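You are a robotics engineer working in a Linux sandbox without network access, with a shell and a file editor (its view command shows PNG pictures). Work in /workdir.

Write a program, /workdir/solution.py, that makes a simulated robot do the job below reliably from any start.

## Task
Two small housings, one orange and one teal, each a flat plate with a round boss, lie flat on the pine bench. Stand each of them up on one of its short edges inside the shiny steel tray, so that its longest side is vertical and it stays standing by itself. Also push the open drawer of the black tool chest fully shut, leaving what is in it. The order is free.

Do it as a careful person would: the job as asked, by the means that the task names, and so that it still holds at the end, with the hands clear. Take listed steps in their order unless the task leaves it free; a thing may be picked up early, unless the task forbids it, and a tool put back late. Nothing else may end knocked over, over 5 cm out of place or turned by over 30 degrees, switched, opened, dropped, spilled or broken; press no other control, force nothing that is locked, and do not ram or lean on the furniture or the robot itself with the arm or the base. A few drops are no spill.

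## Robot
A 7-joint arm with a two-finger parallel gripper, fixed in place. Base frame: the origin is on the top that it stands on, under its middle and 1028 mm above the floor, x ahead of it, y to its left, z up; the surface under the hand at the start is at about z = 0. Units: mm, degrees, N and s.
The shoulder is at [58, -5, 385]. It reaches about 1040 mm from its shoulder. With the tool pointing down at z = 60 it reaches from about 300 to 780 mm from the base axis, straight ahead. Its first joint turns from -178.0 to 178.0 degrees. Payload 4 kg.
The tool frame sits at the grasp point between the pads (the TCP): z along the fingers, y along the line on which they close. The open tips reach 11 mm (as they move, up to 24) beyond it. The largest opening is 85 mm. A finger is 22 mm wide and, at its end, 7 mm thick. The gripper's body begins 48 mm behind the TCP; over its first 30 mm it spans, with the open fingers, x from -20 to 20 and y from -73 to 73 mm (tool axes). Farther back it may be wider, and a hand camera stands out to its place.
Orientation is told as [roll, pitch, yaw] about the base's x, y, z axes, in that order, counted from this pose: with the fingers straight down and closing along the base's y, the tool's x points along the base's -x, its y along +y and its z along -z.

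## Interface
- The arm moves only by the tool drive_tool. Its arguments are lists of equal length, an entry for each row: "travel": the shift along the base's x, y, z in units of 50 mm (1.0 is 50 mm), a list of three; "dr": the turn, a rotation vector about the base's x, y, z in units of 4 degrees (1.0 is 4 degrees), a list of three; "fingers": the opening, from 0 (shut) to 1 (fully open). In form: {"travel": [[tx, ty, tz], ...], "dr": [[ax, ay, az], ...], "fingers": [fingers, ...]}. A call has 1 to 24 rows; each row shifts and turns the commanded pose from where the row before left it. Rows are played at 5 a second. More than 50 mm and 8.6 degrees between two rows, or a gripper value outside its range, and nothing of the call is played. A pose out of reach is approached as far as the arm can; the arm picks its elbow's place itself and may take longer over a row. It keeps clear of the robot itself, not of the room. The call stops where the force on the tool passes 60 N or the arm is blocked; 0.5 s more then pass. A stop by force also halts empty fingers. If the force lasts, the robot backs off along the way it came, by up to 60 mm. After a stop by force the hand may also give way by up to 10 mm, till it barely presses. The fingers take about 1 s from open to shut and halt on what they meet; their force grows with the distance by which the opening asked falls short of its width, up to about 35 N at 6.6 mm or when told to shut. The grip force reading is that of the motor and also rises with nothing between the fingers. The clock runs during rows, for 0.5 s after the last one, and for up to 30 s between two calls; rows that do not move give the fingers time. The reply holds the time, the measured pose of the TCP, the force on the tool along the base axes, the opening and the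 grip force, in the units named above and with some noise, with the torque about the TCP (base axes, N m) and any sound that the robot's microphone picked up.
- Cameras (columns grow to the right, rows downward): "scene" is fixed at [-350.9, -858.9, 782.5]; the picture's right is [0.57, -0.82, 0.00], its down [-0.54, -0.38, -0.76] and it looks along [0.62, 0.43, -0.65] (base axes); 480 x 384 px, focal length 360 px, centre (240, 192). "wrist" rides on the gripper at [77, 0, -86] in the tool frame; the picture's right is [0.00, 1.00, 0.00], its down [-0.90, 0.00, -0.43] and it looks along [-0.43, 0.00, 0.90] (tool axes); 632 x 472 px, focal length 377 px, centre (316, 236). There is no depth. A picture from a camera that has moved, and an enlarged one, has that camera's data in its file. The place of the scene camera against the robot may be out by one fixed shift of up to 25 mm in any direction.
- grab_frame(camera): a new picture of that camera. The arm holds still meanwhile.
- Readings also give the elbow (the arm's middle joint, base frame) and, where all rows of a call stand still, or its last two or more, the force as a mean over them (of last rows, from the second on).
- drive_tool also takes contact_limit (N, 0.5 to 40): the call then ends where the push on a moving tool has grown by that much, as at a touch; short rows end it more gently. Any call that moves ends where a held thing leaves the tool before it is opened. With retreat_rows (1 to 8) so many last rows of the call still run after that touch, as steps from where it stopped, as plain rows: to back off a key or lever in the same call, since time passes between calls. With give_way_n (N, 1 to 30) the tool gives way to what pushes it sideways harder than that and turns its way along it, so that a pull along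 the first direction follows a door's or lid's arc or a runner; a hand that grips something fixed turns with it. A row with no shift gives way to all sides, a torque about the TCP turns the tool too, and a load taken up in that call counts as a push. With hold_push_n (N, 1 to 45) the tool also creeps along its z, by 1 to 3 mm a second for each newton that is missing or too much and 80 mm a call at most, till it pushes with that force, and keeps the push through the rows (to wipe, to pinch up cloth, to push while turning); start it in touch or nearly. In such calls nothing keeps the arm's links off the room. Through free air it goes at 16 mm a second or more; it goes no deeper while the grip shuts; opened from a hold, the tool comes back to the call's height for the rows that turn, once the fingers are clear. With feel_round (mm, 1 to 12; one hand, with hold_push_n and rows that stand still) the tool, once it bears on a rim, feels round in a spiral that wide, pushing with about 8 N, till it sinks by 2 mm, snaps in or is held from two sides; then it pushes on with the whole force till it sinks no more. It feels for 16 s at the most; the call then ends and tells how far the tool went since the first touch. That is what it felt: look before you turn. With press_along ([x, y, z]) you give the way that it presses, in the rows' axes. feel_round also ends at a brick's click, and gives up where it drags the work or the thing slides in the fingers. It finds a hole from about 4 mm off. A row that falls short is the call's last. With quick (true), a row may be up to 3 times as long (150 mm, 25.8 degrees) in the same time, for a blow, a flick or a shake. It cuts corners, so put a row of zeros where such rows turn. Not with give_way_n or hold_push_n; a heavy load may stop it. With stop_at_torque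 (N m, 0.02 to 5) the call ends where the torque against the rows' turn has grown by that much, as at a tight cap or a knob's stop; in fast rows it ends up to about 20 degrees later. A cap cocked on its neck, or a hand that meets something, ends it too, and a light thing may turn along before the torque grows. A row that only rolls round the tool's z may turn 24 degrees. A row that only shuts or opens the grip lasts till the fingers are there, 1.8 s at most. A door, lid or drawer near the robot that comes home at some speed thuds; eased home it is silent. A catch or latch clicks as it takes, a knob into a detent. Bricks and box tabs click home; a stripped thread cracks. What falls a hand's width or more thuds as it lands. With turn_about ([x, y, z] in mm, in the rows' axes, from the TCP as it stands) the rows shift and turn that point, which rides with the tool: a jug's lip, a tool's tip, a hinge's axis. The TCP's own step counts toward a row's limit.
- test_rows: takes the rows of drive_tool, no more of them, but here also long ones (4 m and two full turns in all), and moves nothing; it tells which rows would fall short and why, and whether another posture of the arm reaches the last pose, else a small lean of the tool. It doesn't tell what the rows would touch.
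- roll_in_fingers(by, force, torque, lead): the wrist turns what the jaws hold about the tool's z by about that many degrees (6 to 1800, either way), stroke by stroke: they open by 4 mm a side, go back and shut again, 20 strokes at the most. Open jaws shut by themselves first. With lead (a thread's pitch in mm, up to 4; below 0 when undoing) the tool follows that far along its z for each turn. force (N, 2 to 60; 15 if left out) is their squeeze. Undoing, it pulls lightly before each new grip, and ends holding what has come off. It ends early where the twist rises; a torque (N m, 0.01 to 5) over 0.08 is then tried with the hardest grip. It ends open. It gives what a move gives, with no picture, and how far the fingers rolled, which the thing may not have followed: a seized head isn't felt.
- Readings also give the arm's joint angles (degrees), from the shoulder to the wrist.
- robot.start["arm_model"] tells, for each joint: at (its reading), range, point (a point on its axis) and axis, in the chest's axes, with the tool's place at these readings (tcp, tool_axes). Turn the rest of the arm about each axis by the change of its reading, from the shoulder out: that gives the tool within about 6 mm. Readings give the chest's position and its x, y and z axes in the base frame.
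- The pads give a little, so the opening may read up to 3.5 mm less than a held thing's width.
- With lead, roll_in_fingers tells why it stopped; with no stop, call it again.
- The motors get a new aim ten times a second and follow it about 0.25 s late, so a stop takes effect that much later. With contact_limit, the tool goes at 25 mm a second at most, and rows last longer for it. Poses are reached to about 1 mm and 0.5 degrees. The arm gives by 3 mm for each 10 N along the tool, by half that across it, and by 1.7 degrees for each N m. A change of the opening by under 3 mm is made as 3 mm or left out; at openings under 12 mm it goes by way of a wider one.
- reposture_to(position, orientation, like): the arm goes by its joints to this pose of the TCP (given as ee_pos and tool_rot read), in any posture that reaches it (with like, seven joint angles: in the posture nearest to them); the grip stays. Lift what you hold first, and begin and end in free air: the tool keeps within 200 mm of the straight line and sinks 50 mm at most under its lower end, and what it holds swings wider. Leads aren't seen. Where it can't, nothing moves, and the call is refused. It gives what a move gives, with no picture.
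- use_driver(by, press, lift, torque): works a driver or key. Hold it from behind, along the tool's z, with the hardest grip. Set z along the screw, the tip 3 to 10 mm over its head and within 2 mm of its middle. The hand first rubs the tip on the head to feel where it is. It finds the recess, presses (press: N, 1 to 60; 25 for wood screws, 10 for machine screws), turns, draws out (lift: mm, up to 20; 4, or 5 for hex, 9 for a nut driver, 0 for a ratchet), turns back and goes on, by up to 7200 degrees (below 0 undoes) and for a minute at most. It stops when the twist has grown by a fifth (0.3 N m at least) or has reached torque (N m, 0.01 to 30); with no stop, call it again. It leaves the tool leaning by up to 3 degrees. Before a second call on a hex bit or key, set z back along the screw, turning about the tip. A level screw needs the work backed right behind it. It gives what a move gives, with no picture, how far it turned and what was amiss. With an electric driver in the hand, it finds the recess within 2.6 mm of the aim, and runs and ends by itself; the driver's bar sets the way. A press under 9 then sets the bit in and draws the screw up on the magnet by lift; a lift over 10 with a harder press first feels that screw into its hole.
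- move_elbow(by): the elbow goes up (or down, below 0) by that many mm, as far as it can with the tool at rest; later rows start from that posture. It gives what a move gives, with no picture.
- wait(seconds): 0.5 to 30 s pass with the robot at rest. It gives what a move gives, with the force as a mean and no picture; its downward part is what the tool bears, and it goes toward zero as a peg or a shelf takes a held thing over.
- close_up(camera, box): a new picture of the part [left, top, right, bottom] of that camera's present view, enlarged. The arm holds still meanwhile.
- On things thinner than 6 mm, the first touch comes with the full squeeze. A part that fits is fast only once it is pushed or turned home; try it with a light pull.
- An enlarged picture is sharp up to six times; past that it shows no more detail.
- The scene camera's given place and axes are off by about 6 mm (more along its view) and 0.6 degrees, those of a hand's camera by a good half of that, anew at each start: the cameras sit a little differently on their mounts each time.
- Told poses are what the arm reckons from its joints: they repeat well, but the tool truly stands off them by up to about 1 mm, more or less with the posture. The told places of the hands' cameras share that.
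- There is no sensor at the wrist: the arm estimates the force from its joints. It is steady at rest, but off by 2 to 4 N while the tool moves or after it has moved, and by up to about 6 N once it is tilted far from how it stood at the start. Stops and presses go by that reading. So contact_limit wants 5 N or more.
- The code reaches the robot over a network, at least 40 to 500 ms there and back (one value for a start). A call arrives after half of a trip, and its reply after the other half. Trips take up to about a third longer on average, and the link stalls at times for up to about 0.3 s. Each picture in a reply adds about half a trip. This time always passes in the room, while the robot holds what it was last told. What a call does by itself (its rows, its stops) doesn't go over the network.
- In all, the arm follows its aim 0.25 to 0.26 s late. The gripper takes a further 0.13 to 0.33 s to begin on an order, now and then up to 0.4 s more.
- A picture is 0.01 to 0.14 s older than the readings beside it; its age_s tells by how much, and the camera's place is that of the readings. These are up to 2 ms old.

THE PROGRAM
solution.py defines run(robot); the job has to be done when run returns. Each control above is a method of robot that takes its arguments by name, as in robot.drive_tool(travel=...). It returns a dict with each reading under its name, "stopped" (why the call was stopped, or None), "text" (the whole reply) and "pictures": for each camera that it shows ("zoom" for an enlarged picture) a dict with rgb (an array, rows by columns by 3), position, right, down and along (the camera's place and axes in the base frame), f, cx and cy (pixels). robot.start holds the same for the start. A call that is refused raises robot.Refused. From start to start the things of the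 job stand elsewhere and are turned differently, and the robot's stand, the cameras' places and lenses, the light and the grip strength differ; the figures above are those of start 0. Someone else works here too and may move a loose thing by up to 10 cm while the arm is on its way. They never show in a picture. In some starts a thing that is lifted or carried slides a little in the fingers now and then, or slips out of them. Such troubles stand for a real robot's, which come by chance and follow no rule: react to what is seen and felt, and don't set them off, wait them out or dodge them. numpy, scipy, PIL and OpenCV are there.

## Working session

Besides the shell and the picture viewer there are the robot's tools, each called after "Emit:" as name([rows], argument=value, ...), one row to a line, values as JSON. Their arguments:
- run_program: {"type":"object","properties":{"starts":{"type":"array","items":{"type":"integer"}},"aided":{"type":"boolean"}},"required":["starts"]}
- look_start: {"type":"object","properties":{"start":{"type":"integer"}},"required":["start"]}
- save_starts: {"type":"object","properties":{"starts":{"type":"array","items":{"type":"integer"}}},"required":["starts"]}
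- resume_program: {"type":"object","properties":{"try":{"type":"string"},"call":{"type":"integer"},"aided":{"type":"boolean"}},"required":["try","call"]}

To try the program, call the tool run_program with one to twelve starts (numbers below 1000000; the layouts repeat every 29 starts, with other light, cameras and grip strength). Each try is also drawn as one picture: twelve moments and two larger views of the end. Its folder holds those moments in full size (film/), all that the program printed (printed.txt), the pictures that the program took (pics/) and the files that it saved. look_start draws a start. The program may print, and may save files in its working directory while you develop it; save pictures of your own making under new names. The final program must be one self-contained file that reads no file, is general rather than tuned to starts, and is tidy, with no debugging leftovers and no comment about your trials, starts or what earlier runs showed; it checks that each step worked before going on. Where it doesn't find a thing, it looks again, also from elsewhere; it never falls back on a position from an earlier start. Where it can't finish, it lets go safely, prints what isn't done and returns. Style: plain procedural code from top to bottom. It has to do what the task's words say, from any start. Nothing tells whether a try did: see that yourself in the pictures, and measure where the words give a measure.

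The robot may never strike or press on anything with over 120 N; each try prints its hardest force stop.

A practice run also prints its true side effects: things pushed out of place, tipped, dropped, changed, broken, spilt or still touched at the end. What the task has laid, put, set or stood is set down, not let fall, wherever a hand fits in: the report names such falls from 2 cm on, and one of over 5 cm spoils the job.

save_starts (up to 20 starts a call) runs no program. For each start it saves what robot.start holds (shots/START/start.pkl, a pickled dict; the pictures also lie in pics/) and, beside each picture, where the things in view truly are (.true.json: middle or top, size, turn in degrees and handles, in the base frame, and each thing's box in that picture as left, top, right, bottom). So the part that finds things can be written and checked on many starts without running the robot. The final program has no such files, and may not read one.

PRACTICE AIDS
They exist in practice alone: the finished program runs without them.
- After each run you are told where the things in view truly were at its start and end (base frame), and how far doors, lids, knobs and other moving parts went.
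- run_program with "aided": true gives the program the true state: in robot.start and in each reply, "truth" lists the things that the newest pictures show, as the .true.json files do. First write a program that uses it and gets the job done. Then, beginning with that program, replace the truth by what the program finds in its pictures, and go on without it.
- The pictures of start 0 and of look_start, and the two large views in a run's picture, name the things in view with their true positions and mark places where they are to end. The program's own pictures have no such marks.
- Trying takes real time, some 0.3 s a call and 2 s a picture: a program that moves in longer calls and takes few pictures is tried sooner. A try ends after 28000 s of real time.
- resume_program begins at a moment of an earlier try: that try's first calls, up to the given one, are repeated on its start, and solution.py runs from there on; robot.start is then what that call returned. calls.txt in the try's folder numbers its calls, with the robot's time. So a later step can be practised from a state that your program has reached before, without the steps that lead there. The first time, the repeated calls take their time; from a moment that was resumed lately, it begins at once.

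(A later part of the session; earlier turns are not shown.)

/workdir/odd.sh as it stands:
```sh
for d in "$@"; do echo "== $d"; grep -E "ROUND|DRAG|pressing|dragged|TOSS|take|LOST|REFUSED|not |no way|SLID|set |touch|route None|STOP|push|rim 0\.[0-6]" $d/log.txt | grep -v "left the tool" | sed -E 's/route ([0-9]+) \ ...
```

```bash
cd /workdir && sh odd.sh runs/016_start0 runs/016_start7 runs/016_start11; sh odd.sh runs/016_start3 | cut -c1-2500
```

```text
== runs/016_start0
68 push 15 3.6 True [-1.1 0.3 -1 ]|96 take orange 40 11 15|120 TOSS orange [54 -28 75]|128 ROUND orange|153 take orange 40 11 -35|182 set [45 -18 29] 55 23|182 rim 0.51|196 set [45 18 29] 55 24.4|204 touch True [-0.5 0.2 1.3] 40|217 ROUND teal|232 take teal 40 11 55|257 set [-33 0 29] -35 31.5|257 rim 0.36|277 REFUSED [-87 24 3 123 133 -23 -61] [-79 36 -13 117 95 27 -23] it found no way there; nothing moved|277 no way None|279 REFUSED [-80 17 13 119 144 -34 -73] [-56 18 22 139 97 -8 -14] it found no way there; nothing moved|279 no way None|284 REFUSED [-75 11 17 113 152 -44 -83] [-60 30 2 126 108 13 -22] it found no way there; nothing moved|284 no way None|301 set [-45 -0 29] -35 34.1|301 SLID|304 set [-45 -0 29] -29 43.6|311 touch True [0.3 -0.3 2.8] 40|328 TOSS end [np.True_, np.True_]|347 take teal 40 11 -15|371 TOSS teal [59 31 75]|379 ROUND teal|400 DRAG teal 194 [-15 26 0] 0|407 touch True [0.7 0.4 0.1] 0|408 pressing [-0.5, 0.8, 5.3]|411 dragged [1.7, -1.6, 4.5] False|436 DRAG teal 205 [-15 26 0] 0|444 touch True [0.3 -0.4 -0.1] 0|445 pressing [-0.1, 1.7, 3.4]|448 dragged [1.6, -1.8, 4.5] False|473 DRAG teal 223 [-26 15 0] 0|481 touch True [0.3 0.2 -0 ] 0|482 pressing [0.2, 1.3, 5.7]|485 dragged [2.2, -1.8, 4.1] False|497 ROUND orange|519 take orange 40 11 -35|549 set [-45 -18 29] 55 24.1|557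 touch True [-0.3 -0.2 1.4] 40|571 ROUND teal|595 DRAG teal 215 [-8 -29 0] 0|602 touch True [-0.4 0.7 -0.1] 0|603 pressing [-0.6, 0.6, 6.9]|606 dragged [-0.2, 2.3, 4.9] False|629 take teal 40 11 15|648 set [45 0 29] 15 43.2|656 touch True [-0.4 0.4 -0.2] 40|671 TOSS end [np.True_, np.True_]|692 take orange 20 11 0|713 TOSS orange [-53 44 75]|721 ROUND orange|747 take orange 20 6 -40|777 set [-45 0 29] 50 25.5|785 touch True [0 0.6 -0.2] 20|798 TOSS end [np.True_, np.True_]|819 take teal 40 11 15|842 TOSS teal [61 -43 75]|850 ROUND teal|866 DRAG teal 232 [8 29 0] 0|874 touch True [-0.6 0.3 -0.2] 0|874 pressing [-1, 0.8, 3.4]|877 dragged [-1.1, 0, 2] False|897 take teal 40 6 0|927 set [-216 -76 13] 0 70.6|936 touch True [0.4 -0.4 0.2] 40|965 take teal 40 11 50|981 SLID|990 set [45 0 29] -33 37.4|990 SLID|992 set [45 0 29] -37 43.2|1000 touch True [0.3 0.1 0.1] 40|1020 TOSS end [np.True_, np.True_]|
== runs/016_start7
54 push 15 3.7 True [-5.6 -1.7 1.7]|80 take orange 40 11 15|109 ROUND orange|125 DRAG orange 44 [30 0 0] 30|132 touch True [0.5 -0.1 0 ] 0|133 pressing [0.7, 0.4, 3.8]|136 dragged [-2.6, -3.4, 3.1] False|160 DRAG orange 50 [21 -21 0] 30|167 touch True [-0.3 0.3 0.1] 0|168 pressing [1, -2.7, 2.6]|171 dragged [1.6, 0.5, 1.6] False|200 take orange 40 11 -40|228 set [45 18 29] 50 23.4|236 touch True [0.3 -0 0.2] 40|249 ROUND teal|262 take teal 40 11 55|287 set [-45 -0 29] -35 36.2|294 touch True [-0.5 0.1 0.4] 40|313 TOSS end [np.True_, np.True_]|328 take teal 40 11 15|353 TOSS teal [-62 34 75]|360 ROUND teal|394 take teal 50 6 -35|420 set [-213 31 13] -35 70.6|427 touch True [0.1 -0 -0 ] 49.9|452 take teal 40 11 55|467 SLID|477 set [-45 0 29] -27 37.6|477 SLID|480 set [-45 0 29] -34 42.6|480 SLID|482 set [-45 0 29] -38 40.3|489 touch True [-0.2 -0.4 1.1] 40|507 TOSS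 end [np.True_, np.True_]|528 take orange 20 11 0|545 set [33 0 29] 0 41.1|552 touch True [0.3 0.3 -0 ] 19.8|559 ROUND orange|566 TOSS end [np.True_, np.True_]|589 take teal 40 11 -15|609 TOSS teal [55 27 75]|616 ROUND teal|677 ROUND teal|694 DRAG teal 149 [-29 8 0] 30|702 touch True [-0.4 1 0.3] 0|703 pressing [-0.2, -2.7, 2]|705 dragged [1, -2.1, 10.4] False|738 DRAG teal 204 [-30 0 0] 0|745 touch True [0.1 -0.1 0.1] 0|746 pressing [0.4, -1.3, 3.5]|748 dragged [1.1, -2.2, 0.7] False|782 take teal 50 11 -35|789 not ready [0 0 30]|804 ROUND teal|822 DRAG teal 196 [-26 -15 0] 0|829 touch True [-0.5 0.5 0.1] 0|830 pressing [1.4, -2.2, 2.8]|833 dragged [1.3, -1.6, 3.3] False|854 DRAG teal 187 [26 15 0] 0|861 touch True [-0.3 -0.2 0.2] 0|862 pressing [1.4, -1.3, 3.2]|865 dragged [-0.4, -3.1, 1.6] False|883 take teal 50 11 0|912 set [37 144 20] 0 64.5|919 touch True [-0.5 -0.2 0.2] 49.9|946 ROUND teal|981 take teal 20 11 55|1008 set [-33 0 29] -35 31.9|1015 touch True [0.2 0.2 0.3] 19.8|1031 TOSS end [np.True_, np.True_]|
== runs/016_start11
58 push 15 9 True [-2.4 2.4 1.7]|88 take orange 40 11 -35|94 not ready [0 0 30]|122 take orange 40 11 50|141 TOSS orange [-55 43 75]|148 ROUND orange|168 take orange 40 11 0|201 set [-222 -74 13] 0 65.9|208 touch True [0 -0.3 -0.3] 40|239 take orange 40 11 55|253 SLID|264 set [45 -0 29] -40 28.9|264 SLID|267 set [45 -0 29] -34 38.9|274 touch True [0.3 -0.3 1.2] 40|290 ROUND teal|306 take teal 40 11 15|334 set [7 193 7] 15 70.1|341 touch True [-0.7 0 0 ] 40|373 take teal 40 11 55|399 set [-45 0 29] -35 35.1|406 touch True [0.6 0.6 -1 ] 40|427 TOSS end [np.True_, np.True_]|444 take teal 40 11 15|463 TOSS teal [-61 -34 75]|470 ROUND teal|480 take teal 50 6 0|504 set [-219 -119 13] 0 73.6|512 touch True [0.4 0.8 -0 ] 50.1|533 take teal 40 11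 55|551 REFUSED [-14 42 0 122 -86 -22 -7] [-38 40 1 122 -75 21 -28] it found no way there; nothing moved|551 no way None|558 set [-45 0 29] -35 35.2|565 touch True [0.3 -0.1 2.9] 40|583 TOSS end [np.True_, np.True_]|602 take orange 40 11 15|618 set [45 0 29] 15 43.4|624 touch True [0.3 0.1 0.1] 40|631 ROUND orange|635 TOSS end [np.True_, np.True_]|654 take teal 40 11 15|680 TOSS teal [-60 34 75]|688 ROUND teal|707 take teal 20 11 0|724 set [-33 -0 29] 0 41.2|731 touch True [0.3 0.2 0 ] 20|746 TOSS end [np.True_, np.True_]|
== runs/016_start3
62 push 15 5.9 True [-0.6 -1.2 1.3]|92 take orange 40 11 -35|116 TOSS orange [52 -22 75]|123 ROUND orange|149 take orange 40 6 -35|173 set [45 -18 29] 55 23.2|173 SLID|175 set [45 -18 29] 49 31.1|183 touch True [-0.2 -0.3 -0.1] 40|207 ROUND teal|223 take teal 40 11 55|247 set [-45 -0 29] -35 38.3|254 touch True [-0.4 -0.5 -0.5] 40|270 TOSS end [np.True_, np.True_]|293 take teal 40 11 -15|316 TOSS teal [-61 -36 75]|323 ROUND teal|347 take teal 20 11 55|378 set [-33 -0 29] -35 37.9|378 rim 0.13|403 set [33 0 29] -35 31.4|403 rim 0.12|427 set [33 0 29] -35 31.5|427 rim 0.11|450 set [33 0 29] -35 31.5|451 touch True [-0 -0.4 71.2] 22.8|454 set [33 0 29] -35 34.2|455 touch True [0.2 -0.2 70 ] 22.8|457 set [45 -0 29] -35 32|459 touch True [0.8 -0.8 68.7] 22.8|476 set [-215 -83 20] 55 66.9|482 touch True [0.4 -0.3 4.1] 22.8|504 ROUND orange|526 ROUND orange|546 ROUND teal|564 ROUND orange|597 take orange 20 11 -35|614 not ready [0 0 0]|653 DRAG orange 111 [15 -26 0] 0|660 touch True [0.1 -0.5 3.9] 0|660 pressing [1.4, 0.5, 3]|663 dragged [-2, 0.6, 3.1] False|698 take orange 40 11 0|708 not ready [-0.4 -0.8 12.8]|722 ROUND teal|741 take teal 20 11 55|771 set [-33 -0 29] -35 41.2|771 rim 0.13|793 set [33 0 29] -35 30.3|793 rim 0.15|818 set [33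 0 29] -35 30.2|818 rim 0.14|842 set [33 0 29] -35 30.2|843 touch True [0.8 0.2 67.6] 22.8|846 set [33 18 29] -35 33.7|848 touch True [1.1 0.4 67.4] 22.8|850 set [33 18 29] -35 33.6|852 touch True [0.7 -0.3 67.4] 22.8|870 set [280 50 20] 55 65.9|876 touch True [1.2 -0.3 3.9] 22.8|905 DRAG teal 0 [15 -26 0] None|926 DRAG teal 0 [15 -26 0] None|933 ROUND orange|973 take orange 20 11 0|996 set [33 0 29] 0 30.3|996 rim 0.06|1006 set [33 0 29] 0 32.4|1006 rim 0.1|1014 set [33 0 29] 0 32.4|1014 rim 0.11|1022 set [33 0 29] 0 32.4|1029 touch True [-0.5 0.1 -4 ] 22.8|1052 take orange 20 11 15|1073 set [33 0 29] 15 44.3|1073 rim 0.11|1080 set [-33 -0 29] 15 33.7|1080 rim 0.07|1090 set [-33 -0 29] 15 32|1090 rim 0.1|1100 set [-33 -0 29] 15 31.5|1107 touch True [-0 -0.3 0.2] 22.8|1136 take orange 20 11 15|1157 set [33 0 29] 15 44.7|1157 rim 0.12|1167 set [-33 -0 29] 15 35.4|1167 rim 0.07|1176 set [-33 -0 29] 15 34.9|1176 rim 0.07|1186 set [-33 -0 29] 15 34.9|1193 touch True [0 -0.5 -0.1] 22.8|1249 ROUND teal|1316 ROUND orange|1393 ROUND teal|1459 ROUND orange|1532 ROUND teal|1595 TOSS end [False, False]|1970 ROUND orange|2049 ROUND teal|2114 ROUND orange|2190 ROUND teal|2256 ROUND orange|2332 ROUND teal|2398 ROUND orange|2471 ROUND teal|2
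```

```bash
cd /workdir && cat show.py | head -60
```

```text
"""show.py run times [crop]: wrist pictures at robot times, with blob outlines (magenta) and the believed housings (green)"""
from t2 import *
import sys
def rundir(name): return sorted(glob.glob('runs/'+name))[-1]
def logged(d):
    L=pickle.load(open(d+'/log.pkl','rb'));F=sorted(glob.glob(d+'/pics/*_wrist.png'))[1:]
    return list(zip(L,F[-len(L):]))
def view(l,f):
    S.arm['camera_shift']=l['shift'];return S.analyse(load(f[:-4]),l['hand'])
def draw(v,crop=None,poses=()):
    im=np.ascontiguousarray(v['rgb'][:,:,::-1]);k=1;o=np.zeros(2)
    if crop is not None:
        px=np.clip(S.project(v,crop)[0].astype(int),[70,70],[562,402]);o=px-70;k=3
        im=cv2.resize(im[o[1]:o[1]+140,o[0]:o[0]+140],None,fx=3,fy=3,interpolation=cv2.INTER_CUBIC)
    for pose in poses:
        for part in (S.PLATE,S.BOSS,S.HOLE):
            h=S.hull_sides(v,pose,part)[0];cv2.polylines(im,[(((h-o+.5)*k-.5)*8).astype(np.int32)],True,(255,0,255),1,cv2.LINE_AA,3)
    return im
if __name__=='__main__':
    ims=[]
    for name,ts in zip(sys.argv[2::2],sys.argv[3::2]):
        P=logged(rundir(name))
        for t in ts.split(','):
            l,f=min(P,key=lambda p:abs(p[0]['t']-float(t)));v=view(l,f);crop=None
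            if sys.argv[1]=='tray': crop=np.r_[l['world']['tray'][:2],20]
            elif sys.argv[1] in S.COLOURS: crop=[x for x in l['truth'] if x['name'].startswith(sys.argv[1]+' printed')][0]['centre']
            im=draw(v,crop,l["world"]["housings"].values());cv2.putText(im,f"{name} t={l['t']:.0f}",(5,20),0,.6,(0,0,255),2);ims.append(im)
    cv2.imwrite('v/a.png',mont(ims,2 if sys.argv[1]=='full' else 3))
```

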